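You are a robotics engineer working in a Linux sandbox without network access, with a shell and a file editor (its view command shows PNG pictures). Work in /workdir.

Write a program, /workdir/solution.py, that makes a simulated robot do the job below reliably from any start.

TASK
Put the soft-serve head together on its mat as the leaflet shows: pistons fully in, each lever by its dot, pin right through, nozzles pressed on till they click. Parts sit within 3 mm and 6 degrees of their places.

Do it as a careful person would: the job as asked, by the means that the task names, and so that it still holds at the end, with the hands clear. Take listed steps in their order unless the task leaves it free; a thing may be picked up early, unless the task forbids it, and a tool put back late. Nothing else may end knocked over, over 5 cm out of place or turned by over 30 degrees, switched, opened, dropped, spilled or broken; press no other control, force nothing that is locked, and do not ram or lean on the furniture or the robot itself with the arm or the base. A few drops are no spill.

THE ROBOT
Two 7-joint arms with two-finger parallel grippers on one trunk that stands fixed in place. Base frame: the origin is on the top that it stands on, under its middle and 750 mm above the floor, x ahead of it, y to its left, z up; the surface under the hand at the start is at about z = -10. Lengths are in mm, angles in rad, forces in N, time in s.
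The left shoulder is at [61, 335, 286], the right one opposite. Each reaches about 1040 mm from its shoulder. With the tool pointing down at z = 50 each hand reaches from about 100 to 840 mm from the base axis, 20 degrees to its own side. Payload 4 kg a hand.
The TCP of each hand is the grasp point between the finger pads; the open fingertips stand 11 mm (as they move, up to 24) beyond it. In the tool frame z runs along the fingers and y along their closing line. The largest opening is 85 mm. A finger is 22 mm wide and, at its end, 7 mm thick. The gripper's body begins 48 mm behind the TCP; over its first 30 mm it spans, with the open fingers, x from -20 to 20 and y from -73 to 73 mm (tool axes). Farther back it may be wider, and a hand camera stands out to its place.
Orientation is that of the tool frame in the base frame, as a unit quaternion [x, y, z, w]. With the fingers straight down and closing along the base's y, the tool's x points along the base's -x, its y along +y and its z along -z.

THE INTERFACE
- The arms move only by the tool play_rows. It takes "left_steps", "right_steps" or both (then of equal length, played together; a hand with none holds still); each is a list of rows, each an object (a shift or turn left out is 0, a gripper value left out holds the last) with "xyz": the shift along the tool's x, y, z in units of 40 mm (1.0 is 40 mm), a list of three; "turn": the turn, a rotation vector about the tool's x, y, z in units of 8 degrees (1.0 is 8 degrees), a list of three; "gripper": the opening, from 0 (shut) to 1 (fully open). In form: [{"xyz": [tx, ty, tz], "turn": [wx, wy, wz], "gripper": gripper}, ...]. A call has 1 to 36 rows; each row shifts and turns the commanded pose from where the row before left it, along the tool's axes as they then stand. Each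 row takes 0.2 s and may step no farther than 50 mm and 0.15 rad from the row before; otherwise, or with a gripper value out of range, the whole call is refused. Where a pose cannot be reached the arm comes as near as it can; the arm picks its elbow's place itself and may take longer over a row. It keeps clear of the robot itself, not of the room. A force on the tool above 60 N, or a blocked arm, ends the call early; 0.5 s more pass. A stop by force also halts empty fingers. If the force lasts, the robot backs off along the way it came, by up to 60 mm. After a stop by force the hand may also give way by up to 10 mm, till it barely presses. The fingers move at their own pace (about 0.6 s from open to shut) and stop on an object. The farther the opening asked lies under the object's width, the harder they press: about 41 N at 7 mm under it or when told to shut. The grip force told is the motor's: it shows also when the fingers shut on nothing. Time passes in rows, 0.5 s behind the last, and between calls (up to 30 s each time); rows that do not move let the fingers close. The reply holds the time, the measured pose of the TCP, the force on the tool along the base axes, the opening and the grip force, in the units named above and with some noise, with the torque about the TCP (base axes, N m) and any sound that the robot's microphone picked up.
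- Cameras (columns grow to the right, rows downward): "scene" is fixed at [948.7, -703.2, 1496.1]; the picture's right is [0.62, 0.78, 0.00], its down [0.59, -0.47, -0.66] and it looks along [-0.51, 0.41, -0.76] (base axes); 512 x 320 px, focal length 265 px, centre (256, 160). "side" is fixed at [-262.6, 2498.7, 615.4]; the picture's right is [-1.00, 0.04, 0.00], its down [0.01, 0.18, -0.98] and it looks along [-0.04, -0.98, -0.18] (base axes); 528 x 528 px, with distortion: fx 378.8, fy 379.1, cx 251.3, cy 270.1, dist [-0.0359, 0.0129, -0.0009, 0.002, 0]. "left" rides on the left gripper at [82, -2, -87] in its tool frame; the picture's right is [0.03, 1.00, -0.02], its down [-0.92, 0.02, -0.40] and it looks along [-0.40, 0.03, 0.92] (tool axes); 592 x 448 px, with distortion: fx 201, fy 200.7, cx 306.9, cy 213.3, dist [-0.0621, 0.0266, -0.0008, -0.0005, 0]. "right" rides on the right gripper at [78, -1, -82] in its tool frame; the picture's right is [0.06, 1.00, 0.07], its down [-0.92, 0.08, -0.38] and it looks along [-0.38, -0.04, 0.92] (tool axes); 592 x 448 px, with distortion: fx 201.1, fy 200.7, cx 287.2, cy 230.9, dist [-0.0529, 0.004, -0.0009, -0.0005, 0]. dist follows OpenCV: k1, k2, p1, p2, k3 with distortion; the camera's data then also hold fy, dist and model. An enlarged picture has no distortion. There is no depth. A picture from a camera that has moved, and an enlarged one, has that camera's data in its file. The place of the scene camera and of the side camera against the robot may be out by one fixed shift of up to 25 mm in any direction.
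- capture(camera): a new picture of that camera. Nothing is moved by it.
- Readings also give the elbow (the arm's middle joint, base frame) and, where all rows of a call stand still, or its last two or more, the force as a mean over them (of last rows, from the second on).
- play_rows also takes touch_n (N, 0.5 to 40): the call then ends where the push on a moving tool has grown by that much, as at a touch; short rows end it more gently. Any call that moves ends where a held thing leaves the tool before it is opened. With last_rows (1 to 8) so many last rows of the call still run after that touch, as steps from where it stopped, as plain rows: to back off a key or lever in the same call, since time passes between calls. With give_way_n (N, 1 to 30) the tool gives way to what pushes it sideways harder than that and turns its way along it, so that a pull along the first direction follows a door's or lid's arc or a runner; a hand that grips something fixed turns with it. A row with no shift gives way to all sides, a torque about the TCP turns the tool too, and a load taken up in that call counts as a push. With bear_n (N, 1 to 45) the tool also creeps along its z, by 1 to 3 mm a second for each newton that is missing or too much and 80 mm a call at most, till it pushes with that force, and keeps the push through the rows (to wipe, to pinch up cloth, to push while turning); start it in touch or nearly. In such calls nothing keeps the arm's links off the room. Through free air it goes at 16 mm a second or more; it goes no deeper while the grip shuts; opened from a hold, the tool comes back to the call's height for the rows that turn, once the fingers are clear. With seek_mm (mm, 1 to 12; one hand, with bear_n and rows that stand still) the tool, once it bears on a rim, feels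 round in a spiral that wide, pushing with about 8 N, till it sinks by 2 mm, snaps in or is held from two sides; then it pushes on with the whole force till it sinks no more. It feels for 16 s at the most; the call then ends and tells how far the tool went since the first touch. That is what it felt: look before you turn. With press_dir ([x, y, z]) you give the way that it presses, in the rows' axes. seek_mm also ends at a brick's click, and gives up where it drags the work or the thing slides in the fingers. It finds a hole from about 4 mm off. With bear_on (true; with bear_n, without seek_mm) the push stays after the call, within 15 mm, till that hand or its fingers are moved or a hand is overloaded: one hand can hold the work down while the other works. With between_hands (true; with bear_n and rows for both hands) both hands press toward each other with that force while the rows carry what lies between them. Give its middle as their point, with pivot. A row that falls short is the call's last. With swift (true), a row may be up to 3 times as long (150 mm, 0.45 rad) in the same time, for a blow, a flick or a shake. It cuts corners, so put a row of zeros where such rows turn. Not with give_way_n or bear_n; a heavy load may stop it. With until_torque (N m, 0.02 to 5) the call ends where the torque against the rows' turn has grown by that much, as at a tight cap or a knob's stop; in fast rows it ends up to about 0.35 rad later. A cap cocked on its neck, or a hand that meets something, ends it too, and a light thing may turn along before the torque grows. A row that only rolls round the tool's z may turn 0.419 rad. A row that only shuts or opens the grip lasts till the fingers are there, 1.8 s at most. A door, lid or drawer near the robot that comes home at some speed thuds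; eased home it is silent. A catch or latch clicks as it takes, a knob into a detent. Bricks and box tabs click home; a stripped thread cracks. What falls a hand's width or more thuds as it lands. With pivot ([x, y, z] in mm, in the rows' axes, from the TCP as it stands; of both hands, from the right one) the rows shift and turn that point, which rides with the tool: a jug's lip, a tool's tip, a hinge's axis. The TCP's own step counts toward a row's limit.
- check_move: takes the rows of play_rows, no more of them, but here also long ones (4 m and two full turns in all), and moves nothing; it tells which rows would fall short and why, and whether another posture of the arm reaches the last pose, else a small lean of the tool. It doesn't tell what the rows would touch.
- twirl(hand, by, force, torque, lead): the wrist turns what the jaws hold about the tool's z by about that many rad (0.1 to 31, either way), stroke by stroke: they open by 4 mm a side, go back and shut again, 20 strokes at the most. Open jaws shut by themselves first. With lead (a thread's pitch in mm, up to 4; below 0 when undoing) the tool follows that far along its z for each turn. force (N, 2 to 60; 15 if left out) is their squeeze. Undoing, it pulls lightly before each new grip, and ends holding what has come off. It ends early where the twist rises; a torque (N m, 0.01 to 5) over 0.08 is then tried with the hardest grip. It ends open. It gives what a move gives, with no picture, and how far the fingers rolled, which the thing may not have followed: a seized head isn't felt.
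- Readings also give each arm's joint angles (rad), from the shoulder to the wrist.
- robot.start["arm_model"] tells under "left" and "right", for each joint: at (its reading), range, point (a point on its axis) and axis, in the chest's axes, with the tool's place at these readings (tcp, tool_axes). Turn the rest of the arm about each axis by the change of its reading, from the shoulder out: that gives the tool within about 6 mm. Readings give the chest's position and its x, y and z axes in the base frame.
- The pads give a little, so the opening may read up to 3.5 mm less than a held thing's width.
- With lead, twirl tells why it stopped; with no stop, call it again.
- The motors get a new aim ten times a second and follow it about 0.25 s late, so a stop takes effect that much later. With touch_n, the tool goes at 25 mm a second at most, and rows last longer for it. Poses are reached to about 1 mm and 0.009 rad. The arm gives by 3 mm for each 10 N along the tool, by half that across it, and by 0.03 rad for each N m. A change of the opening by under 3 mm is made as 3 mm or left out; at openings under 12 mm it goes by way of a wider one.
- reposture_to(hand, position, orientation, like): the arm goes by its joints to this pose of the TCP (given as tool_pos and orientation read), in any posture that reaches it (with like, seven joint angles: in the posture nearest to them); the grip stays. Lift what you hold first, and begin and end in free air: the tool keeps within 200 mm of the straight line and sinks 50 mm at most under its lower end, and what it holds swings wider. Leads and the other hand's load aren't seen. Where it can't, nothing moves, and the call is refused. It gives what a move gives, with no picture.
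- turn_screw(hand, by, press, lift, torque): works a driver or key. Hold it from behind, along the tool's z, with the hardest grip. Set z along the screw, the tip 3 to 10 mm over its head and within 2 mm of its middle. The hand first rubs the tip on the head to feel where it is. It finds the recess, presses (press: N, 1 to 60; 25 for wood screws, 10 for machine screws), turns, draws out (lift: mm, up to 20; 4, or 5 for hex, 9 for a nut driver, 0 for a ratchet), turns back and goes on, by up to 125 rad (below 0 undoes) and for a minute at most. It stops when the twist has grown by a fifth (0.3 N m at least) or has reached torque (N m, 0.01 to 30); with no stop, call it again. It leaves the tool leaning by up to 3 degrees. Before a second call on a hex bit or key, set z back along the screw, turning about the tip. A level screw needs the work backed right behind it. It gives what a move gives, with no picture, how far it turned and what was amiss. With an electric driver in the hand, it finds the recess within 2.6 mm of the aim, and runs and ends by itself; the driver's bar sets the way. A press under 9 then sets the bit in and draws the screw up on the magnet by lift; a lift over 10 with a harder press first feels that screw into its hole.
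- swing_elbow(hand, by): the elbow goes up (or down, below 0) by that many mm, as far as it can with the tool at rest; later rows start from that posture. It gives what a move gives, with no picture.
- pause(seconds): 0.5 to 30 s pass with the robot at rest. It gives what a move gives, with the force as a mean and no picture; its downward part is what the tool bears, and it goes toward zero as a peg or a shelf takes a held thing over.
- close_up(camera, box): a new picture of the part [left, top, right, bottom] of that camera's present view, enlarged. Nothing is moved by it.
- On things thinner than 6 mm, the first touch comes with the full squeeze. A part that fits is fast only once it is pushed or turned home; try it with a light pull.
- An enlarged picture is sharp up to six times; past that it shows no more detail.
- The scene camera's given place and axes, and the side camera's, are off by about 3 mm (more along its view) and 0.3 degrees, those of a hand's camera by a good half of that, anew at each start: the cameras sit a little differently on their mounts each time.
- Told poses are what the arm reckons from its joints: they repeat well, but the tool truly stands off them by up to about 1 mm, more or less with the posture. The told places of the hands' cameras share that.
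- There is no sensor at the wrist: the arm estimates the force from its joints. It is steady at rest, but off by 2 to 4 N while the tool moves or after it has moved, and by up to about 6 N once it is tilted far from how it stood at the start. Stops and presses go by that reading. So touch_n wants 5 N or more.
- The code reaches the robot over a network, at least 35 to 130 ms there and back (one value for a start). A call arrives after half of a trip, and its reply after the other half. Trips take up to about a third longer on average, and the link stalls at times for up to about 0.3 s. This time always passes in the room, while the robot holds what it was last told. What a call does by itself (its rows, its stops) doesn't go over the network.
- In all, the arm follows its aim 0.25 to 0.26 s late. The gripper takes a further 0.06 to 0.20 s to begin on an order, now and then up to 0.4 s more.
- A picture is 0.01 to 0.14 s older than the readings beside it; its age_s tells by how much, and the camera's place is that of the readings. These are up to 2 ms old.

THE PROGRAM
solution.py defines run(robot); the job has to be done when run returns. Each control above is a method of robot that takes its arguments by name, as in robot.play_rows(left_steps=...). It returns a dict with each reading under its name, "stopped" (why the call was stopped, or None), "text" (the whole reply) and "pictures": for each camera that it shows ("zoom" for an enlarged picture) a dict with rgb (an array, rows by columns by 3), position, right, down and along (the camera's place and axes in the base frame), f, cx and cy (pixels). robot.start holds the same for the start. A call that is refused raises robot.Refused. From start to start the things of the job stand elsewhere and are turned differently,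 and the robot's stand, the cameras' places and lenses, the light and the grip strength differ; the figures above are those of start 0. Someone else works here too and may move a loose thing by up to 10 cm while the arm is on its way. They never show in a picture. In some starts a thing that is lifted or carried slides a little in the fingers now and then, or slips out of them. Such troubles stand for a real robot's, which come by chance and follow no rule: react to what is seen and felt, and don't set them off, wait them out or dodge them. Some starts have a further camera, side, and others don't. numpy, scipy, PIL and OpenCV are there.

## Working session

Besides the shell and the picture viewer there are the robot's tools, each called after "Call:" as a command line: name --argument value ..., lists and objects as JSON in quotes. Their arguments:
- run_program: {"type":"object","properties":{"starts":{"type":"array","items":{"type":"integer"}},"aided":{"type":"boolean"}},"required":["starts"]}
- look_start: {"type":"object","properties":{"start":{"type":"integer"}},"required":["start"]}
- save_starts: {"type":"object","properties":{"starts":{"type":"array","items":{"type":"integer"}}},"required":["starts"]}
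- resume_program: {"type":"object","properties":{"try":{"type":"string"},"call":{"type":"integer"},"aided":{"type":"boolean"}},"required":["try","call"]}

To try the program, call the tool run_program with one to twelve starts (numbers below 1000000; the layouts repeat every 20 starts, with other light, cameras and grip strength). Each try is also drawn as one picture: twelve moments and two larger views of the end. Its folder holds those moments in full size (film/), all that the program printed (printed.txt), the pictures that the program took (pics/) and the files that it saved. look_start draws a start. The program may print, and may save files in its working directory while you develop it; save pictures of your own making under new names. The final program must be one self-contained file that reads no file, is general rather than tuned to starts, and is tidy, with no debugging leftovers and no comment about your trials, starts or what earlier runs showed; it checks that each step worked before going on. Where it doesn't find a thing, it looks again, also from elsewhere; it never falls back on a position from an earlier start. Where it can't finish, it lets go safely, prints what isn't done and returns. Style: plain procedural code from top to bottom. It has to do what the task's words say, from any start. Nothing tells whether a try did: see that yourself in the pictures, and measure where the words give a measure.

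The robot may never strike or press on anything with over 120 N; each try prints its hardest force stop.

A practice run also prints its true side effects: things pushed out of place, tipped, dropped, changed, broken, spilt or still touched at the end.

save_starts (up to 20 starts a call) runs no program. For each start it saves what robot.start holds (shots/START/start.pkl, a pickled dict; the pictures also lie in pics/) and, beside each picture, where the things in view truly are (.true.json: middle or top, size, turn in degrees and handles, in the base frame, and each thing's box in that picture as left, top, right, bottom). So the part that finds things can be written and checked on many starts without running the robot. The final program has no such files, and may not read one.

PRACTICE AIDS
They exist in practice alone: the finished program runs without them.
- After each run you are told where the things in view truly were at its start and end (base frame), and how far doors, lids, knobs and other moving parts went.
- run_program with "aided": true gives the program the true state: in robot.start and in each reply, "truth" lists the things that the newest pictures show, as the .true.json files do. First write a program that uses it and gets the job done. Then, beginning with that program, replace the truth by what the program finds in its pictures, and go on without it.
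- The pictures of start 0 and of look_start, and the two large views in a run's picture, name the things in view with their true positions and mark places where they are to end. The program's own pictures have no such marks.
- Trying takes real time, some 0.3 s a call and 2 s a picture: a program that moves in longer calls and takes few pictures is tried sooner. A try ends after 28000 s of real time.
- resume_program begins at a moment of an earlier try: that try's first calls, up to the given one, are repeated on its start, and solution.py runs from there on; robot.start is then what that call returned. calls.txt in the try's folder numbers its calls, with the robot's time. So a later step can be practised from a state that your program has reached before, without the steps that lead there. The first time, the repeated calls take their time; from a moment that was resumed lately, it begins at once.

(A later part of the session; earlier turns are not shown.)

```bash
cd /workdir && cat src/60_planning.py src/70_handling.py
```

```text
# ---------------------------------------------------------------- choosing grips
# Where a part may be gripped: height on its axis, its width there, and angles of the tool
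# (0 comes along the axis from the outer end, 90 from the side).

GRIP_PLACES = {
    "piston": [(88, 22, (45, 60, 75, 90)), (36, 22, (60, 90, 120)), (12, 22, (135, 180))],
    "nozzle": [(15, 30, (30, 45, 60, 75, 90)), (9, 30, (105, 120, 135, 180))],
    "stopper": [(28, 16, (0, 15, 30, 45, 60, 90)), (8, 9.5, (90, 135, 180))],
    "lever": [(66, 17, (0, 15, 30, 45, 60, 90)), (53, 17, (60, 90, 120)), (40, 17, (60, 75, 90, 105, 120))],
    "pin": [(z, 16 if z > 154 else 5.6, (60, 75, 90, 105, 120)) for z in (162, 112, 85, 62)],
}
# Pairs of flat faces: their middle, the line along which the fingers close, the width and a cost.
FLATS = {
    "lever": [((0, 7, 13), Y, 37.7, 0.3), ((0, 3, 11), X, 11.6, 0.3), ((0, 22, -7), Y, 8, 2),
              ((0, 22, -4), X, 11.6, 1), ((0, 20, 2.5), Z, 37, 3), ((0, -16, 11), Z, 22, 2)],
    "nozzle": [((0, 0, 11.5), Z, 23, 1)],
    "stopper": [((0, 0, 17.5), Z, 35, 1)],
}
# Ever bolder ways to go for a part: extra opening, room kept from loose parts and from the boards, and a cost.
CAUTIONS = [(16, 4, 0.7, 0), (9, 1.5, 0.7, 0.4), (9, 1.5, -0.7, 3), (6, -3, -1.5, 14)]
# Spots on the pads: how far off their middle line, how far from the fingertip, and a cost.
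PAD_SPOTS = [(0, 9, 0.0), (0, 6, 0.15), (0, 3, 0.7), (0, 1, 1.5), (7, 4.5, 0.8), (-7, 4.5, 0.8)]
ROLLS = np.array([frame(axes=turn(angle * DEG * Z)) for angle in range(0, 360, 15)])
STROKE = {"piston": 66, "nozzle": 12, "stopper": 19.3, "lever": 20, "pin": 154}
MAY_LET_GO = {"piston": (0,), "nozzle": (0,), "stopper": (0, 9), "lever": (0,), "pin": (0, 60, 88, 110)}
SEATING_HAND = {"piston": "left", "nozzle": "right"}
STANDOFF, HOVER = 4, 50


def tool_on_axis(height, angle, flip, across, depth, width):
    """The tool's pose, in a part's frame, with a spot of its pads on the part's axis."""
    toward = -np.cos(angle * DEG) * Z - np.sin(angle * DEG) * X
    axes = np.stack([np.cross(flip * Y, toward), flip * Y, toward], 1)
    return frame(height * Z, axes) @ frame((-across, 0, depth - fingertip(width)))


def grips_of(part):
    """The ways to grip a part. Each has a tool pose, in the part's frame, for every side to come from."""
    grips = []
    for height, width, angles in GRIP_PLACES[part.kind]:
        for angle, flip, (across, depth, cost) in itertools.product(angles, (1, -1), PAD_SPOTS):
            tool = tool_on_axis(height * part.scale, angle, flip, across, depth, width * part.scale)
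            unseen_tip = tool[2, 0] > 0 and part.kind in ("piston", "pin")
            at_the_edge = across != 0 and not 40 < angle % 90 < 65
            if part.kind == "lever" or not at_the_edge:
                grips.append(Record(tools=ROLLS @ tool, width=width * part.scale, cost=cost + unseen_tip + at_the_edge))
    for centre, line, width, extra in FLATS.get(part.kind, ()):
        rolls = np.array([frame(part.scale * np.array(centre), turn(a * DEG * line)) for a in range(0, 360, 15)])
        closing = frame(axes=np.stack([np.roll(line, -1), line, np.roll(line, 1)], 1))
        for flip, (across, depth, cost) in itertools.product((1, -1), PAD_SPOTS):
            tool = closing @ tool_on_axis(0, 0, flip, across, depth, width * part.scale)
            grips.append(Record(tools=rolls @ tool, width=width * part.scale, cost=cost + extra))
    return grips


def awkwardness(hand, tools, most_lean=62):
    """A cost for each tool pose: how much it leans and strains the arm; inf is out of reach."""
    lean = np.arccos(np.clip(-tools[..., 2, 2], -1, 1))
    costs, fair = np.full(lean.shape, np.inf), lean < most_lean * DEG
    if fair.any():
        costs[fair] = postures(hand, tools[fair])[1] + 1.5 * lean[fair] ** 2
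    return costs


def seat_pose(cell, part):
    return cell.block.pose @ part.seat


def placing_costs(cell, hand, part, tools):
    """Costs of seating the part with these tool poses on it, for each roll that it may end in."""
    seats = seat_pose(cell, part) @ (ROLLS[:1] if part.kind == "lever" else ROLLS)
    start = advanced(seats, STROKE[part.kind] * part.scale + STANDOFF) @ tools[..., None, :, :]
    ends = (frame(HOVER * Z) @ start, seats @ tools[..., None, :, :])
    barred = 0 if SEATING_HAND.get(part.kind, hand) == hand else np.inf
    return np.maximum(*(awkwardness(hand, end) for end in ends)) + barred


def best_placing(cell, hand, part, tool, width, room=1.5):
    """The roll with which to seat a part so held, the way it can be twisted from there,
    and how far short of home to let it go."""
    costs = placing_costs(cell, hand, part, tool)
    points = surroundings(cell, [part], near=seat_pose(cell, part))

    def fits(i, short):
        seat = seat_pose(cell, part) @ ROLLS[i]
        rooms = (clearance(cell, gripper_shape(round(width + spare)), advanced(seat, out) @ tool, points, 2)
                 for out in np.linspace(short, STROKE[part.kind], 3) * part.scale for spare in (0, 12))
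        return np.isfinite(costs[i]) and all(r > room for r in rooms) and arm_fits(cell, hand, seat @ tool)

    for short, i in itertools.product(MAY_LET_GO[part.kind], np.argsort(costs)):
        if fits(i, short):
            twists = [way for way in (1, -1) if part.kind != "lever" and fits((i + way) % len(costs), short)]
            twist = min(twists, key=lambda way: costs[(i + way) % len(costs)], default=0)
            return Record(roll=ROLLS[i], twist=twist, short=short * part.scale)
    return None


def can_grip(cell, part, tool, width, opening, from_parts, from_boards):
    """Whether the fingers can close on the lying part without meeting its support or neighbours."""
    pose, floor = part.pose @ tool, max(cell.table, lowest(part.form, part.pose))
    opened, closed = gripper_shape(round(width + opening)), gripper_shape(round(width))
    if min(lowest(closed, pose), lowest(opened, pose)) < floor + 1:
        return False
    if distance_to(opened, tool, part.form.skin).min() < 1.5 or distance_to(closed, tool, part.form.skin).min() < -1.5:
        return False
    for thing in known(cell, [part]):
        wanted = from_parts if thing.colour else {"leaflet": 12, "block": 2}.get(thing.kind, from_boards)
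        if any(clearance(cell, form, pose, skin_of(thing), 15, floor=False) < wanted for form in (opened, closed)):
            return False
    return True


def best_handover(cell, giver, part, tool, width):
    """Where a part so held can be offered, and how the other hand then takes it to seat it."""
    taker, grips = OTHER[giver], grips_of(part)
    takes = np.array([grip.tools for grip in grips])
    costs = placing_costs(cell, taker, part, takes if part.kind == "lever" else takes[:, :1]).min(-1)
    costs = costs + np.array([grip.cost for grip in grips])[:, None] + 2 * (takes[..., :3, 2] @ tool[:3, 2]) ** 2
    giver_skin = apply(tool, gripper_shape(round(width + 14)).skin)
    giver_skin = np.vstack([giver_skin, apply(tool, gripper_shape(round(width)).skin)])
    tried = 0
    for i, j in zip(*np.unravel_index(np.argsort(costs, axis=None), costs.shape)):
        if np.isinf(costs[i, j]) or tried > 5:
            break
        forms = [gripper_shape(round(grips[i].width + spare)) for spare in (0, 18)]
        if all(distance_to(form, takes[i, j], giver_skin).min() > 2.5 for form in forms):
            if best_placing(cell, taker, part, takes[i, j], grips[i].width):
                tried += 1
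                offer = best_offer(cell, part, {giver: tool, taker: takes[i, j]})
                if offer is not None:
                    return Record(offer=offer, tool=takes[i, j], width=grips[i].width)
    return None


def all_tool_turns(leans):
    return np.array([frame(axes=tool_axes(heading(side * DEG), lean * DEG, heading(toward * DEG)))
                     for lean in leans for toward in range(0, 360, 30 if lean else 360)
                     for side in range(0, 360, 20)])


def best_offer(cell, part, tools):
    """A pose of the part in the air at which both hands can hold it as given."""
    points = surroundings(cell, [part])
    places = [(x, cell.block.pose[1, 3] / 2 + y, z) for x in (470, 560) for y in (-110, 0, 110) for z in (130, 190)]
    turns = all_tool_turns((15, 30, 45, 60, 75)) @ frame(axes=tools["left"][:3, :3].T)
    poses = np.vstack([frame(place) @ turns @ frame(-middle(part.form, np.eye(4))) for place in places])
    costs = poses[:, 2, 3] / 200
    for hand in HANDS:
        fair = np.isfinite(costs)
        costs[fair] += awkwardness(hand, advanced(poses[fair] @ tools[hand], -HOVER / 2), 80)
    for pose in poses[np.argsort(costs)[:min(60, np.isfinite(costs).sum())]]:
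        held = {hand: pose @ tools[hand] for hand in HANDS}
        ways = {hand: postures(hand, [held[hand], advanced(held[hand], -HOVER)]) for hand in HANDS}
        spine = arm_spine("right", held["right"], forward("right", ways["right"][0][0])[1])
        rooms = [clearance(cell, part.form, pose, points, 25)]
        for hand, (joints, strain) in ways.items():
            rooms += [clearance(cell, gripper_shape(40), held[hand], points, 25), 30 - strain.max(),
                      arm_clearance(cell, hand, held[hand], joints[0], spine if hand == "left" else None)]
        if min(rooms) >= 25:
            return pose
    return None


def best_pick(cell, part):
    """The hand and grip to pick the part with: one that can seat it, else one that can hand it
    over, else any by which it can be laid down afresh."""
    grips = grips_of(part)
    tools = np.array([grip.tools for grip in grips])
    tools_to_seat = tools if part.kind == "lever" else tools[:, :1]
    costs = []
    for hand in HANDS:
        pick = np.maximum(awkwardness(hand, part.pose @ tools), awkwardness(hand, advanced(part.pose @ tools, -HOVER)))
        pick += np.array([grip.cost for grip in grips])[:, None]
        seat = placing_costs(cell, hand, part, tools_to_seat).min(-1)
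        costs.append([[pick + rest + extra for *_, extra in CAUTIONS] for rest in (seat, 3.5, 12)])
    costs, verdicts = np.array(costs), {}
    order = np.argsort(costs, axis=None)[:np.isfinite(costs).sum()]
    for h, way, caution, i, j in zip(*np.unravel_index(order, costs.shape)):
        hand, tool, width = HANDS[h], tools[i, j], grips[i].width
        key = (h, way, i, j if part.kind == "lever" and way == 0 else 0)
        if (verdicts.get(key, True) and can_grip(cell, part, tool, width, *CAUTIONS[caution][:3])
                and arm_fits(cell, hand, part.pose @ tool)):
            verdicts[key] = way == 2 or (best_placing, best_handover)[way](cell, hand, part, tool, width)
            if verdicts[key]:
                return Record(hand=hand, tool=tool, width=width, opening=width + CAUTIONS[caution][0])
    return None


def off_face(tool, outward):
    """Where a hand waits before its fingertips touch a face."""
    return advanced(shifted(tool, 6 * outward), -HOVER)


def wrist_lever(hand, joints, way):
    """The longest lever by which a push at the fingertips loads one of the wrist's joints, which are the weakest."""
    tool, elbow, wrist = forward(hand, joints)
    torque, forearm = np.cross(tool[:3, 3] - wrist, way), unit(wrist - elbow)
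    return max(abs(torque @ forearm), abs(torque @ unit(np.cross(forearm, tool[:3, 2]))))


def best_push(cell, hand, face, stroke=0, but=(), other_tools=(), other_gap=0):
    """The pose at which shut fingertips touch a face, to back it or to push it a stroke along its -z.

    The other hand is to be at its given poses meanwhile.
    """
    touches, outward = [tool_on_axis(0, 0, 1, 0, 0, 0)], face[:3, 2]
    for angle, flip in itertools.product((25, 40, 55, 70, 82, 90, 105, 120), (1, -1)):
        overhang = 7 * np.tan(max(angle - 90, 0) * DEG)
        touches.append(tool_on_axis(overhang, angle, flip, -11 * flip, 5 * (angle >= 90), 0))
    tools = (face @ ROLLS[:, None] @ np.array(touches)).reshape(-1, 4, 4)
    way = [frame((2 - share * stroke) * outward) for share in (0, 0.5, 1)]
    costs = np.max([awkwardness(hand, poses) for poses in (advanced(tools, -HOVER), tools, way[-1] @ tools)], 0)
    joints = postures(hand, tools)[0]
    costs += np.maximum([wrist_lever(hand, q, outward) - 150 for q in joints], 0) / 50
    costs += 5 * np.maximum(tools[:, :3, 2] @ outward + 0.1, 0) + 0.3 * tools[:, :3, 0] @ outward
    costs += 0.1 * joint_travel(cell, hand, joints)
    points = surroundings(cell, but, near=face)
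    others = np.reshape([apply(pose, gripper_shape(round(other_gap)).skin) for pose in other_tools], (-1, 3))
    for tool in tools[np.argsort(costs)[:np.isfinite(costs).sum()]]:
        poses = [off_face(tool, outward)] + [move @ tool for move in way]
        if (all(clearance(cell, gripper_shape(0), pose, points, 6) > room for pose, room in zip(poses, (5, 1, 1, 1)))
                and all(clearance(cell, gripper_shape(0), pose, others, 16, floor=False) >= 16 for pose in poses)
                and all(arm_fits(cell, hand, pose, other) for pose in poses for other in [None, *other_tools])):
            return tool
    return None


def best_rest(cell, hand, part, view):
    """A tool pose that lays the held part low on a spot where the view shows bare table."""
    form, points = gripper_shape(round(finger_gap(cell, hand)) + 12), surroundings(cell, [part], hand)
    turns = all_tool_turns((0, 15, 30, 45, 60))
    centres = np.array([middle(part.form, t @ part.in_hand) for t in turns])
    depths = np.array([min(lowest(form, t) - 1, lowest(part.form, t @ part.in_hand)) for t in turns])
    spots = level_grid((560, 0), 520, 20, cell.table)[:, 15:-15].reshape(-1, 3)
    pixels = project(view, spots[:, None] + level_grid((0, 0), 48, 8, 0).reshape(-1, 3))
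    bare = (likeness(view, sample(view.rgb, pixels), "grey") * sample(view.free, pixels) > 0.25).all(1)
    spots = [spot for spot in spots[bare] if norm(points[:, :2] - spot[:2]).min() > 70]
    for spot in sorted(spots, key=lambda spot: norm(spot - part.pose[:3, 3]))[:48:3]:
        tools = turns.copy()
        tools[:, :3, 3] = spot - np.c_[centres[:, :2], depths]
        costs = awkwardness(hand, tools) + 0.6 * (centres[:, 2] - depths)
        for tool in tools[np.argsort(costs)[:min(20, np.isfinite(costs).sum())]]:
            bodies = ((form, tool), (part.form, tool @ part.in_hand))
            if all(clearance(cell, *body, points, 15, floor=False) >= 15 for body in bodies) and arm_fits(cell, hand, tool):
                return tool
    return None


# ---------------------------------------------------------------- keeping track

def name_of(thing):
    return f"{thing.colour} lever" if thing.kind == "lever" else thing.kind


def skin_of(thing):
    return apply(thing.pose, thing.form.skin)


def lose(thing, why):
    """Forgets a thing's pose. Gives the setback to raise."""
    thing.last_seen = middle(thing.form, thing.pose)
    thing.pose, thing.in_block, thing.home = None, None, False
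    return Setback(f"the {name_of(thing)} {why}")


def follow(cell, thing, views, guesses, hold, least=0.0):
    """Updates a thing's pose if the views show it near one of the guesses. Tells how well they do, else 0."""
    screens = screens_near(cell, middle(thing.form, guesses[0]), [thing])
    pose = best_fit(views, thing.form, guesses, 3.5, 6, screens, hold)
    score = edge_score(views, thing.form, pose, 0.7, screens)
    if score < max(least, SURE):
        return 0.0
    thing.pose = pose
    return score


def nudges(pose, size):
    return [shifted(pose, shift) for shift in level_grid((0, 0), size, 3, 0).reshape(-1, 3)]


def moved(form, before, after):
    """How far the farthest point of a shape has moved."""
    return norm(apply(after, form.skin) - apply(before, form.skin)).max()


def parts_in_block(cell):
    return [part for part in cell.parts if part.in_block is not None]


def check_block(cell, views):
    """Updates the pose of the block and the parts in it from the first view that can show it, and
    corrects the other views' camera places so that they see it there too."""
    block, screens = cell.block, screens_near(cell, cell.block.pose[:3, 3], [cell.block])
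    usable = [view for view in views
              if (m := match_edges(view, block.form, block.pose, 1, screens)) and m.weights.sum() > 25]
    if usable:
        pose = shifted(block.pose, (cell.table + MAT - block.pose[2, 3]) * Z)
        farther = [nudge @ frame(axes=turn(angle * DEG * Z)) for nudge in nudges(pose, 24)[::2] for angle in (-6, 0, 6)]
        tries = (([pose], 0.55), (nudges(pose, 3), 0.5), (farther, 0.4))
        if not any(follow(cell, block, usable[:1], guesses, STANDING, least) for guesses, least in tries):
            raise lose(block, "is no longer where it stood")
    for part in parts_in_block(cell):
        part.pose = block.pose @ part.in_block
    for view in usable[1:]:
        seen = fit_pose([view], block.form, block.pose, (3.5, 2.5, 1.5, 1, 0.7), screens, LEVEL)
        view.pose = block.pose @ inverse(seen) @ view.pose
    return views


def look_at_head(cell, hands, points=()):
    """Views of the block and further points, with the block's pose brought up to date."""
    scene = np.vstack([skin_of(cell.block), np.reshape(points, (-1, 3))])
    return check_block(cell, [look_at(cell, hand, scene, 22) for hand in hands])


def find_again(cell, thing):
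    """Looks for a thing round where it was last seen, then all over the table."""
    search(cell, [thing], thing.last_seen)
    places = [np.array([x, y, 0]) for x in (420, 720) for y in (-480, -160, 160, 480)]
    for place in sorted(places, key=lambda place: norm(place - thing.last_seen)):
        search(cell, [thing], place, VIEWPOINTS[:2])
    if thing.pose is None:
        raise Setback(f"the {name_of(thing)} is not to be seen")


# ---------------------------------------------------------------- handling parts

def stand_aside(cell, hand):
    axes = tool_axes(heading(45 * DEG * SIDE[hand]), 20 * DEG, SIDE[hand] * Y)
    return any(travel(cell, hand, frame((520, y * SIDE[hand], z), axes)) for y, z in ((520, 220), (420, 340)))


def make_way(cell, hand, tools):
    """Takes the other hand away if it would be near this one at any of these poses."""
    other_form, other_pose = gripper(cell, OTHER[hand])
    points = apply(other_pose, other_form.skin)
    rooms = [min(clearance(cell, gripper_shape(50), tool, points, 20, floor=False),
                 arm_clearance(cell, hand, tool, joints, spine_now(cell, OTHER[hand]), leaflet=False))
             for tool, joints in zip(tools, postures(hand, tools)[0])]
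    if min(rooms) < 20:
        stand_aside(cell, OTHER[hand])


def reach(cell, hand, goal):
    """Travels to a pose; if need be the other hand goes aside, and then this one goes a longer way round."""
    for aside in (None, OTHER[hand], hand):
        if (aside is None or stand_aside(cell, aside)) and travel(cell, hand, goal):
            return
    raise Setback(f"the {hand} hand finds no free way")


def join_other(cell, hand, goal):
    """Travels to a pose near the other hand, which stays where it is."""
    if not (travel(cell, hand, goal) or stand_aside(cell, hand) and travel(cell, hand, goal)):
        raise Setback(f"the {hand} hand finds no free way to the other")


def close_on(cell, hand, part, tool, width):
    """Goes in from the hover to the grip and shuts the fingers. Tells if they hold the part."""
    goal = part.pose @ tool
    glide(cell, hand, advanced(goal, -16))
    glide(cell, hand, goal, 25, touch_n=10)
    set_gap(cell, hand, 0)
    return abs(finger_gap(cell, hand) - width + 0.7) < 2.5


def grab(cell, hand, part):
    cell.held = {hand: part, OTHER[hand]: None}
    part.in_hand, part.width = inverse(tool_pose(cell, hand)) @ part.pose, finger_gap(cell, hand)
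    part.in_block, part.home = None, False


def let_go(cell, hand, opening):
    """Opens the fingers and draws them back."""
    cell.held[hand] = None
    set_gap(cell, hand, opening)
    glide(cell, hand, advanced(cell.aim[hand], -HOVER))


def pick_up(cell, part):
    """Takes the part from where it lies. Tells which hand has it."""
    plan = best_pick(cell, part)
    if plan is None:
        raise lose(part, "lies where the fingers can't get at it")
    hand, planned = plan.hand, part.pose
    hover = advanced(planned @ plan.tool, -HOVER)
    make_way(cell, hand, [hover, planned @ plan.tool])
    set_gap(cell, hand, max(plan.opening, 50))
    reach(cell, hand, hover)
    if not follow(cell, part, [look_at(cell, hand, skin_of(part), 12)], nudges(part.pose, 3), CLOSE):
        raise lose(part, "is no longer where it lay")
    if moved(part.form, planned, part.pose) > 8:
        raise Setback(f"the {name_of(part)} has shifted")
    set_gap(cell, hand, plan.opening)
    if not close_on(cell, hand, part, plan.tool, plan.width):
        let_go(cell, hand, plan.opening)
        raise lose(part, "didn't come between the fingers")
    grab(cell, hand, part)
    glide(cell, hand, shifted(cell.aim[hand], HOVER * Z), 70)
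    return hand


def check_grip(cell, hand, part, views):
    """Measures how the part sits in the fingers, in which it may have slid or swung."""
    tool = tool_pose(cell, hand)
    pads = apply(tool, (fingertip(part.width) - 6) * Z)
    slips = (turned(shifted(part.pose, tool[:3, :3] @ (x, 0, z)), angle * DEG * tool[:3, 1], pads)
             for x in range(-12, 13, 4) for z in range(-8, 13, 4) for angle in range(-40, 41, 5))
    score = follow(cell, part, views, [part.pose], CLOSE)
    if score < CLEAR and not (follow(cell, part, views, list(slips), FREE, score + 0.12) or score):
        raise Setback(f"the {name_of(part)} doesn't sit in the fingers as thought")
    part.in_hand = inverse(tool) @ part.pose


def hand_over(cell, giver, part):
    """Passes the part to the other hand, in a grip by which that can seat it."""
    taker, plan = OTHER[giver], best_handover(cell, giver, part, inverse(part.in_hand), part.width)
    if plan is None:
        raise Setback(f"the {name_of(part)} can't be seated or passed on as it is held")
    offer = plan.offer @ inverse(part.in_hand)
    make_way(cell, giver, [offer, advanced(offer, 60)])
    reach(cell, giver, offer)
    set_gap(cell, taker, plan.width + 18)
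    join_other(cell, taker, advanced(part.pose @ plan.tool, -HOVER))
    check_grip(cell, giver, part, [look_at(cell, taker, skin_of(part))])
    if moved(part.form, plan.offer, part.pose) > 6:
        raise Setback(f"the {name_of(part)} has slid in the fingers")
    if not close_on(cell, taker, part, plan.tool, plan.width):
        let_go(cell, taker, plan.width + 18)
        raise Setback(f"the {taker} hand didn't get hold of the {name_of(part)}")
    opening = part.width + 14
    grab(cell, taker, part)
    let_go(cell, giver, opening)
    return taker


def lay_down(cell, hand, part):
    """Lays the held part on the table, to be found and taken afresh."""
    for y in (330, 150, 500):
        if watch(cell, hand, np.array([520, y * SIDE[hand], cell.table]), slope_up(90 * SIDE[hand], 80), 330):
            rest = best_rest(cell, hand, part, look_round(cell, hand))
            if rest is not None:
                make_way(cell, hand, [rest])
                reach(cell, hand, shifted(rest, 35 * Z))
                glide(cell, hand, rest, 20, touch_n=6)
                let_go(cell, hand, part.width + 12)
                lose(part, "was laid down")
                return
    raise Setback(f"there is no free spot for the {name_of(part)}")


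def holder_of(cell, part):
    return next((hand for hand in HANDS if cell.held[hand] is part), None)


def fetch(cell, part):
    """Gets the part into a hand that can seat it. Gives that hand and how it will."""
    hand = holder_of(cell, part) or pick_up(cell, part)
    for _ in range(3):
        check_grip(cell, hand, part, [look_at(cell, hand, skin_of(part))])
        if placing := best_placing(cell, hand, part, inverse(part.in_hand), part.width, room=0):
            return hand, placing
        hand = hand_over(cell, hand, part)
    raise Setback(f"the {name_of(part)} can't be seated as it is held")
```

```bash
cd /workdir && cat dev/trace.py dev/par.sh dev/mock.py dev/mc.py dev/ed.py dev/lg.py dev/resume.py; ls dev runs | head -150 | tr '\n' ' '; du -sh runs; df -h . | tail -1
```

```text
# ======== development tracing
import pickle, time, traceback
np.set_printoptions(precision=2, suppress=True, linewidth=200)
_LOG = open('log.txt', 'w'); _S = Record(depth=0, cell=None, n=0, truth={}, k=0)
def LOG(*a):
    t = _S.cell.reading.get('time_s', 0) if _S.cell else 0
    print(f'{t:6.1f} #{_S.n} c{time.process_time():.0f} ' + '. ' * _S.depth, *a, file=_LOG); _LOG.flush()
def _fmt(a):
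    if isinstance(a, Record):
        if hasattr(a, 'robot'): return ''
        if hasattr(a, 'kind'): return name_of(a)
        if hasattr(a, 'rgb'): return 'view'
        return '{' + ' '.join(f'{k}={_fmt(v)}' for k, v in vars(a).items()) + '}'
    if isinstance(a, np.ndarray):
        return f'<{np.round(a[:3,3],1)} z{a[:3,2]} x{a[:3,0]}>' if a.shape == (4, 4) else str(a) if a.size < 8 else f'arr{a.shape}'
    if isinstance(a, (list, tuple)): return '[' + ' '.join(map(_fmt, a)) + ']' if len(a) < 4 else f'list{len(a)}'
    return f'{a:.2f}' if isinstance(a, float) else str(a)
def _wrap(name, enter=True, after=None):
    if name not in globals(): return
    f = globals()[name]
    def g(*a, **k):
        if enter: LOG(name, *[_fmt(x) for x in a], k or '')
        _S.depth += 1
        try: r = f(*a, **k)
        finally: _S.depth -= 1
        if after: after(r, *a, **k)
        elif not enter or r is not None: LOG(name, *([] if enter else [_fmt(x) for x in a[:3]]), '->', _fmt(r))
        return r
    globals()[name] = g
def _terr(t):
    n = {'pin': 'pivot pin', 'nozzle': 'star nozzle', 'stopper': 'air bleed stopper', 'block': 'dispenser block'}.get(t.kind, name_of(t))
    if t.pose is None or n not in _S.truth: return ''
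    c = middle(t.form, t.pose); return 'err' + str(min((c - x for x in _S.truth[n]), key=norm))
def _draw(tag, views, thing):
    if thing.pose is None: return
    for i, view in enumerate(views):
        im = getattr(view, 'im', None)
        if im is None: im = view.im = view.rgb[:, :, ::-1].copy()
        P, D, W = outline(thing.form, thing.pose, view.pose[:3, 3]); P = P[W > 0]
        for p in project(view, P[visible(view, P, [(thing.form, thing.pose)])]):
            cv2.circle(im, tuple(int(x) for x in np.round(p * 16)), 12, (255, 0, 255) if thing.seat is not None else (255, 128, 0), -1, cv2.LINE_AA, 4)
        cv2.imwrite(f'o{view.n:04d}.jpg', im, [cv2.IMWRITE_JPEG_QUALITY, 80])
def _rel(cell, t):
    if t.seat is None or t.pose is None or cell.block.pose is None: return ''
    r = inverse(seat_pose(cell, t)) @ t.pose
    return f'seat{r[:3,3]} tilt{r[:2,2]/DEG}' + (f' roll{r[1,0]/DEG:.1f}' if t.kind == 'lever' else '') if norm(r[:2, 3]) < 25 else ''
def _follow(r, cell, t, views, guesses, hold, sure=None):
    if t.pose is None: return LOG('follow', name_of(t), bool(r), f'{_S.sc[-1]:.2f}', [v.n for v in views])
    LOG('follow', name_of(t), bool(r), f'{_S.sc[-1]:.2f}', [v.n for v in views], len(guesses), 'moved', middle(t.form, t.pose) - middle(t.form, guesses[len(guesses) // 2 if len(guesses) < 100 else 0]),
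        f'{norm(turn_between(guesses[0], t.pose))/DEG:.1f}deg', _terr(t), _rel(cell, t)); _draw('f', views, t)
def _recognise(r, cell, t, ss):
    LOG('recognise', name_of(t), f'{min(_S.sc)*100:.0f}%', [s.view.n for s in ss], _fmt(t.pose), _terr(t)); _draw('r', [s.view for s in ss], t)
_S.sc = collections.deque([0], 2); _wrap('edge_score', False, lambda r, *a: _S.sc.append(r))
def _glide(r, cell, goals, *a, **k):
    hand, goal = next(iter(goals.items()))
    if k or not r or (a and a[0] in (16, 25, 50, 10)):
        A = cell.block.pose[:3, :3] if cell.block.pose is not None else np.eye(3)
        LOG('glide', hand, *a, *k.values(), r, 'off', (tool_pose(cell, hand)[:3, 3] - goal[:3, 3]) @ A, 'F', force_on(cell, hand) @ A, 'oth', force_on(cell, OTHER[hand]) @ A,
            _rel(cell, cell.held[hand]) if cell.held[hand] else (tool_pose(cell, hand)[:3, 3] @ A).round(1))
def _view(v, *a): v.n = _S.n
def _cell(c, robot): _S.cell = c; c.robot = _Robot(robot)
class _Robot:
    def __init__(s, r): s.r = r; s.start = r.start; s.Refused = r.Refused
    def __getattr__(s, k):
        def g(**kw):
            try: r = getattr(s.r, k)(**kw)
            except s.Refused as e: _S.n += 1; LOG('REFUSED', k, str(e)[:200], kw.get('hand') and (joint_angles(_S.cell, kw['hand']), np.array(kw['like']), tool_pose(_S.cell, kw['hand'])[:3, 3], np.array(kw['position']))); raise
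            _S.n += 1
            for n in {t['name'] for t in r.get('truth') or []}: _S.truth[n] = [np.array(t['centre']) for t in r['truth'] if t['name'] == n]
            x = [l for l in r['text'].splitlines() if not l.startswith(('left_', 'right_', 'chest', 'time_s', 'left joints', 'right joints', 'head', 'hardest', 'stops so'))]
            if x and k not in ('close_up', 'capture'): LOG('TEXT', k, ' / '.join(x)[:150])
            return r
        return g
for _n in 'search find_again pick_up hand_over lay_down aim let_go press_home brace insert fit_part withdraw look_over press enter feed'.split(): _wrap(_n)
for _n in 'best_pick find_level close_on stand_aside best_push'.split(): _wrap(_n, False)
_wrap('follow', False, _follow); _wrap('recognise', False, _recognise); _wrap('glide_together', False, _glide); _wrap('hand_view', False, _view); _wrap('new_cell', False, _cell)
_wrap('grab', False, lambda r, c, h, p: LOG('grab', h, p.width)); _wrap('lose', False, lambda r, p, w: LOG('LOSE', r))
_wrap('survey_block', False, lambda r, c: LOG('block', _fmt(c.block.pose), f'{c.block.scale*166:.1f} {_S.sc[-1]:.2f}', _terr(c.block), c.mount))
import io
_EV = open('events.pkl', 'wb'); _FORMS = {}
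class _P(pickle.Pickler):
    def persistent_id(s, o):
        if isinstance(o, _Robot): return ('none',)
        if isinstance(o, dict) and 'time_s' in o and 'text' in o: return ('plain', {k: v for k, v in o.items() if k not in ('pictures', 'text', 'truth')})
        if isinstance(o, Record):
            if hasattr(o, 'rgb'): return ('view', {k: v for k, v in vars(o).items() if k not in ('rgb', 'slopes', 'im', 'free')})
            if hasattr(o, 'skin'): return ('form', _FORMS.get(id(o)))
def _snap(name):
    f = globals()[name]
    def g(*a, **k):
        b = io.BytesIO(); _P(b).dump((a, k)); pickle.dump((name, _S.n, dict(_S.truth), b.getvalue()), _EV); _EV.flush()
        return f(*a, **k)
    globals()[name] = g
for _n in 'find_level size_block calibrate recognise follow best_pick best_placing best_handover best_push best_brace best_rest travel read_dots fit_part insert press_home'.split():
    if _n in globals(): _snap(_n)
_wrap('gripper_shape', False, lambda r, gap: _FORMS.__setitem__(id(r), gap))
_wrap('as_view', False, lambda v, p, *a: setattr(v, 'key', (tuple(float(x) for x in p['position']), float(p['f']), float(p['cx']), float(p['cy']), p.get('age_s'))))
def _main(f):
    def run(robot):
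        try: f(robot)
        except Exception: LOG('CRASH', traceback.format_exc()); raise
    return run
run = _main(run)
export OMP_NUM_THREADS=1 OPENBLAS_NUM_THREADS=1; cd /workdir; f=$1; shift; (python dev/$f.py 0 "$@" > /tmp/a.txt 2>&1 & python dev/$f.py 1 "$@" > /tmp/b.txt 2>&1; wait); cat /tmp/a.txt /tmp/b.txt | sed 's/np.float64//g;s/array//g'
import sys, glob, os
os.makedirs('/tmp/m' + sys.argv[1], exist_ok=True); os.chdir('/tmp/m' + sys.argv[1])
for f in sorted(glob.glob('/workdir/src/*.py')): exec(compile(open(f).read(), f, 'exec'))
look_at = lambda c, h, *a: Record(n=0, pose=np.eye(4))
def follow(cell, t, views, guesses, hold, sure=0): return .7 * (t.pose is not None)
match_edges = lambda *a: None
fit_pose = lambda v, f, p, *a, **k: p
_press = press
def press(cell, ways, *a):
    cell.clicks += 1; hand = next(iter(ways))
    if not cell.held[hand]:
        p = min(parts_in_block(cell), key=lambda p: p.home); p.pose = seat_pose(cell, p); p.in_block = p.seat
    return True
def search(cell, things, *a):
    for t in things: t.pose = getattr(t, 'was', None)
_lose = lose
def lose(t, why): t.was = t.pose; return _lose(t, why)
look_round = lambda c, h: Record(rgb=np.full((9, 9, 3), 140, np.uint8), free=np.ones((9, 9), np.float32), grey=np.float32([0, 0, 4.97]), lens=np.array([[0, 0, 4], [0, 0, 4], [0, 0, 1.]]), pose=frame(-1000 * Z))
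exec(compile(open('/workdir/dev/trace.py').read().replace("if _n in globals(): _snap(_n)", "pass"), 'trace', 'exec'))
_draw = lambda *a: None
class Fake:
    class Refused(Exception): pass
    def __init__(s, rd): s.rd = s.start = dict(rd, text='', stopped=None, time_s=0)
    def put(s, h, T, q):
        s.rd = dict(s.rd); s.rd.update({h + '_tool_pos': T[:3, 3], h + '_orientation': Rotation.from_matrix(T[:3, :3]).as_quat(), h + '_joint angles': q, h + '_elbow': forward(h, q)[1]}); return s.rd
    def reposture_to(s, hand, position, orientation, like):
        s.rd['time_s'] += 0.6 + 2.4 * np.abs(np.array(like) - s.rd[hand + '_joint angles']).max(); return s.put(hand, forward(hand, np.array(like))[0], np.array(like))
    def play_rows(s, **k):
        for h in HANDS:
            if h + '_steps' in k:
                T = tool_pose(Record(reading=s.rd), h); s.rd['time_s'] += .6
                for r in k[h + '_steps']:
                    assert norm(r.get('xyz', [0])) <= 1.25; s.rd['time_s'] += .2
                    T = T @ frame(40 * np.array(r.get('xyz', (0, 0, 0))), turn(8 * DEG * np.array(r.get('turn', (0, 0, 0)))))
                    if 'gripper' in r: s.rd[h + '_finger_gap'] = max(85 * r['gripper'], W[0])
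                q, st = postures(h, [T])
                if np.isinf(st[0]): LOG('OUT OF REACH', h, q)
                s.put(h, T, q[0])
        return s.rd
W = [0]; _close = close_on
def close_on(cell, hand, part, tool, width): W[0] = width; r = _close(cell, hand, part, tool, width); W[0] = 0; return r
COUNT = collections.Counter()
for n in 'hand_over lay_down press_home'.split(): _wrap(n, False, lambda r, c, *a, n=n: COUNT.update([n[0] + ':' + a[-1].kind[:3]]))
if os.environ.get("HOOK"): exec(open("/workdir/dev/" + os.environ["HOOK"] + ".py").read())
files = sorted(glob.glob('/workdir/dev/cells/*'), key=lambda f: int(os.path.basename(f)))
files = ['/workdir/dev/cells/' + x for x in sys.argv[2:]] or files
for f in files[int(sys.argv[1])::2]:
    d = pickle.load(open(f, 'rb')); camera_in_tool = lambda s, h: d['camera'][h]; _LOG = open('/tmp/mock' + os.path.basename(f), 'w'); COUNT.clear(); t0 = time.process_time()
    cell = new_cell(Fake(d['reading'])); cell.table = d['table']; cell.parts = list_parts(d['things'][0][2], COLOURS); cell.things += cell.parts + [new_thing(t[0]) for t in d['things'][14:]]
    for t, (k, c, s, p) in zip(cell.things, d['things']): resize(t, s); t.pose = p
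    said = []; _print = print; print = lambda *a, **k: _print(*a, **k) if k else said.append(a[0])
    assemble(cell)
    print = _print
    print(os.path.basename(f), sum(p.home for p in cell.parts), f"{cell.reading['time_s']:.0f}s #{_S.n} cpu{time.process_time()-t0:.0f}", dict(COUNT), dict(collections.Counter(map(str, said))), flush=True); _S.n = 0
"""Monte Carlo: parts lying flat anywhere on the lever board"""
exec(open('/workdir/dev/mock.py').read().split('for f in files[int')[0])
rng=np.random.default_rng(int(sys.argv[1])); res=collections.Counter(); files = sorted(glob.glob('/workdir/dev/cells/*')); t0=time.time()
while time.time()-t0<200:
    d = pickle.load(open(rng.choice(files), 'rb')); camera_in_tool = lambda s, h: d['camera'][h]
    cell = new_cell(Fake(d['reading'])); cell.table = d['table']; cell.parts = list_parts(d['things'][0][2], COLOURS); cell.things += cell.parts + [new_thing(t[0]) for t in d['things'][14:]]
    for t, (k, c, s, p) in zip(cell.things, d['things']): resize(t, s); t.pose = p if c is None else None
    part=cell.parts[rng.choice([3,6,8])]; B=cell.things[-1]
    for _ in range(200):
        pose=B.pose@frame((rng.uniform(-100,100),rng.uniform(-90,90),0),turn(rng.uniform(0,7)*Z)@axes_along(X,Z*rng.choice([1,-1])))
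        pose=shifted(pose,(B.pose[2,3]+9.6*B.scale-lowest(part.form,pose))*Z)
        if distance_to(B.form,B.pose,apply(pose,part.form.skin)).min()>-0.3: break
    part.pose=pose; t=time.time(); r=best_pick(cell,part); res[part.kind, r and round(r.opening-r.width)]+=1; res['tmax']=max(res['tmax'],round(time.time()-t))
    if not r: print(part.kind,_fmt(inverse(B.pose)@pose))
print(sorted(res.items(),key=str))
def sub(p, a, b, n=1):
    p = '/workdir/src/' + p; s = open(p).read(); assert s.count(a) >= 1, (p, a); assert n == 0 or s.count(a) == n, (p, a, s.count(a)); open(p, 'w').write(s.replace(a, b))
def redef(p, name, new):
    import re
    p = '/workdir/src/' + p; s = open(p).read(); a = s.index(f'def {name}(')
    m = re.search(r'\n\n\n(?=\S)|\n*\Z', s[a:]); b = a + m.start()
    open(p, 'w').write(s[:a] + new.strip('\n') + s[b:] if new else s[:a] + s[a + m.end():])
"""compact view of a log: lg.py run from to"""
import sys, re, glob
run = glob.glob(f'/workdir/runs/*{sys.argv[1]}')[0] if not sys.argv[1].startswith('/') else sys.argv[1]
a, b = (int(x) for x in (sys.argv[2:4] or (0, 99999))); skip = sys.argv[4] if len(sys.argv) > 4 else 'ZZZ'
acc = []
def nums(s): return [float(x) for x in re.findall(r'-?\d+\.?\d*', s)]
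def flush():
    if acc: print('   ', ' '.join(acc)); acc.clear()
def r1(s): return re.sub(r'\s+', ' ', re.sub(r'-?\d+\.\d*', lambda m: f'{float(m[0]):.1f}'.replace('-0.0', '0').replace('.0', ''), s)).replace('[ ', '[').replace(' ]', ']')
for l in open(run + '/log.txt'):
    m = re.match(r'\s*([\d.]+) #(\d+) c\d+ [. ]*(.*)', l)
    if not m: continue
    t, n, s = float(m[1]), int(m[2]), m[3]
    if not a <= n <= b or re.search(skip, s): continue
    if s.startswith(('best_push', 'aim ', 'pick_up ->')) or 'changed by as much' in s: continue
    if s.startswith('glide'):
        g = re.match(r'glide (\w)\w+ (.*?) ?(True|False) off \[(.*?)\] F \[(.*?)\] oth \[(.*?)\] (.*)', s)
        off, F, O = nums(g[4]), nums(g[5]), nums(g[6]); k = max(range(3), key=lambda i: abs(F[i]))
        p = nums(g[7]) or [0,0,0]; pos = p[2] if 'seat' in g[7] else p[k]
        acc.append(f"{'' if g[3]=='True' else '!'}{pos:.1f}/{off[k]:.0f}/{'xyz'[k]}{F[k]:.0f}"); continue
    flush()
    if s.startswith('follow'):
        g = re.match(r'follow (.*?) (True|False) (\S+) (\[.*?\]) ?(\d*)(.*)', s); s = f"f {g[1]} {'' if g[2]=='True' else 'NO '}{g[3]} g{g[5]}" + r1(re.sub(r'moved \[.*?\] \S+deg' if g[5] != '1' else 'ZZ', '', g[6]))
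    elif s.startswith(('insert', 'brace', 'search', 'enter', 'feed', 'press  ')): s = re.split(r'[{<]', s)[0][:30]
    else: s = r1(s)[:130]
    print(f'{t:.0f} #{n}', s)
flush()
"""resume.py RUN CALL SCRIPT: builds solution.py that rebuilds the cell of that moment and calls go(cell, args)"""
exec(open('/workdir/dev/ev.py').read())
import base64
run, call, script = sys.argv[1], int(sys.argv[2]), sys.argv[3]
e = [e for e in events(run) if e.n <= call][-1]; cell = e.load()[0]; print('snapshot', e.name, e.n)
for t in cell.things: t.form = None
lens = {}
for h in HANDS:
    lens[h] = json.load(open(sorted(glob.glob(f'/workdir/runs/{run}/pics/*_{h}.json'))[0]))
blob = base64.b64encode(pickle.dumps((cell, lens))).decode()
src = ''.join(open(f).read() for f in sorted(glob.glob('/workdir/src/*.py'))) + open('/workdir/dev/trace.py').read() + '\n' + open(f'/workdir/dev/{script}.py').read()
src += f'''
def _resumed(robot):
    import base64
    cell, lens = pickle.loads(base64.b64decode({blob!r}))
    for t in cell.things: resize(t, t.scale)
    _cell(cell, robot); _S.n = {call}
    cell.robot.start = dict(robot.start, pictures={{h: dict(lens[h], rgb=np.zeros((448, 592, 3))) for h in HANDS}})
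    cell.reading = robot.start
    go(cell)
run = _main(_resumed)
'''
open('/workdir/solution.py', 'w').write(src)
dev: base.py blk1.pkl cal.pkl cells ds.py e1.py ed.py ev.py g1.pkl g18.pkl h1.py h2.py k0.py lg.py mc.py meas.py meas2.py meas3.py mkcells.py mock.py mont.py ortho.py par.sh resume.py sh.py t1.py t_blk.py t_blob.py t_find.py t_pad.py tf.sh tl.py trace.py x1.py x2.py x3.py x4.py x5.py x6.py x7.py x8.py xcommon.py  runs: 002_start1 003_start1 005_start1 006_start1 007_start1 007_start18 008_start18 009_start1 010_start4 011_start0 011_start10 011_start11 011_start13 011_start14 011_start15 011_start19 011_start2 011_start3 011_start37 011_start7 011_start9 012_start1 012_start9 013_start1 014_start1 014_start24 014_start25 014_start26 014_start28 014_start32 014_start33 014_start36 014_start38 014_start39 014_start41 014_start57 015_start1 015_start9 016_start25 016_start36 017_start25 018_start25 019_start25 020_start25 020_start28 020_start36 020_start39 1.6G	runs
/dev/vda        252G  3.2G   79G   4% /
```

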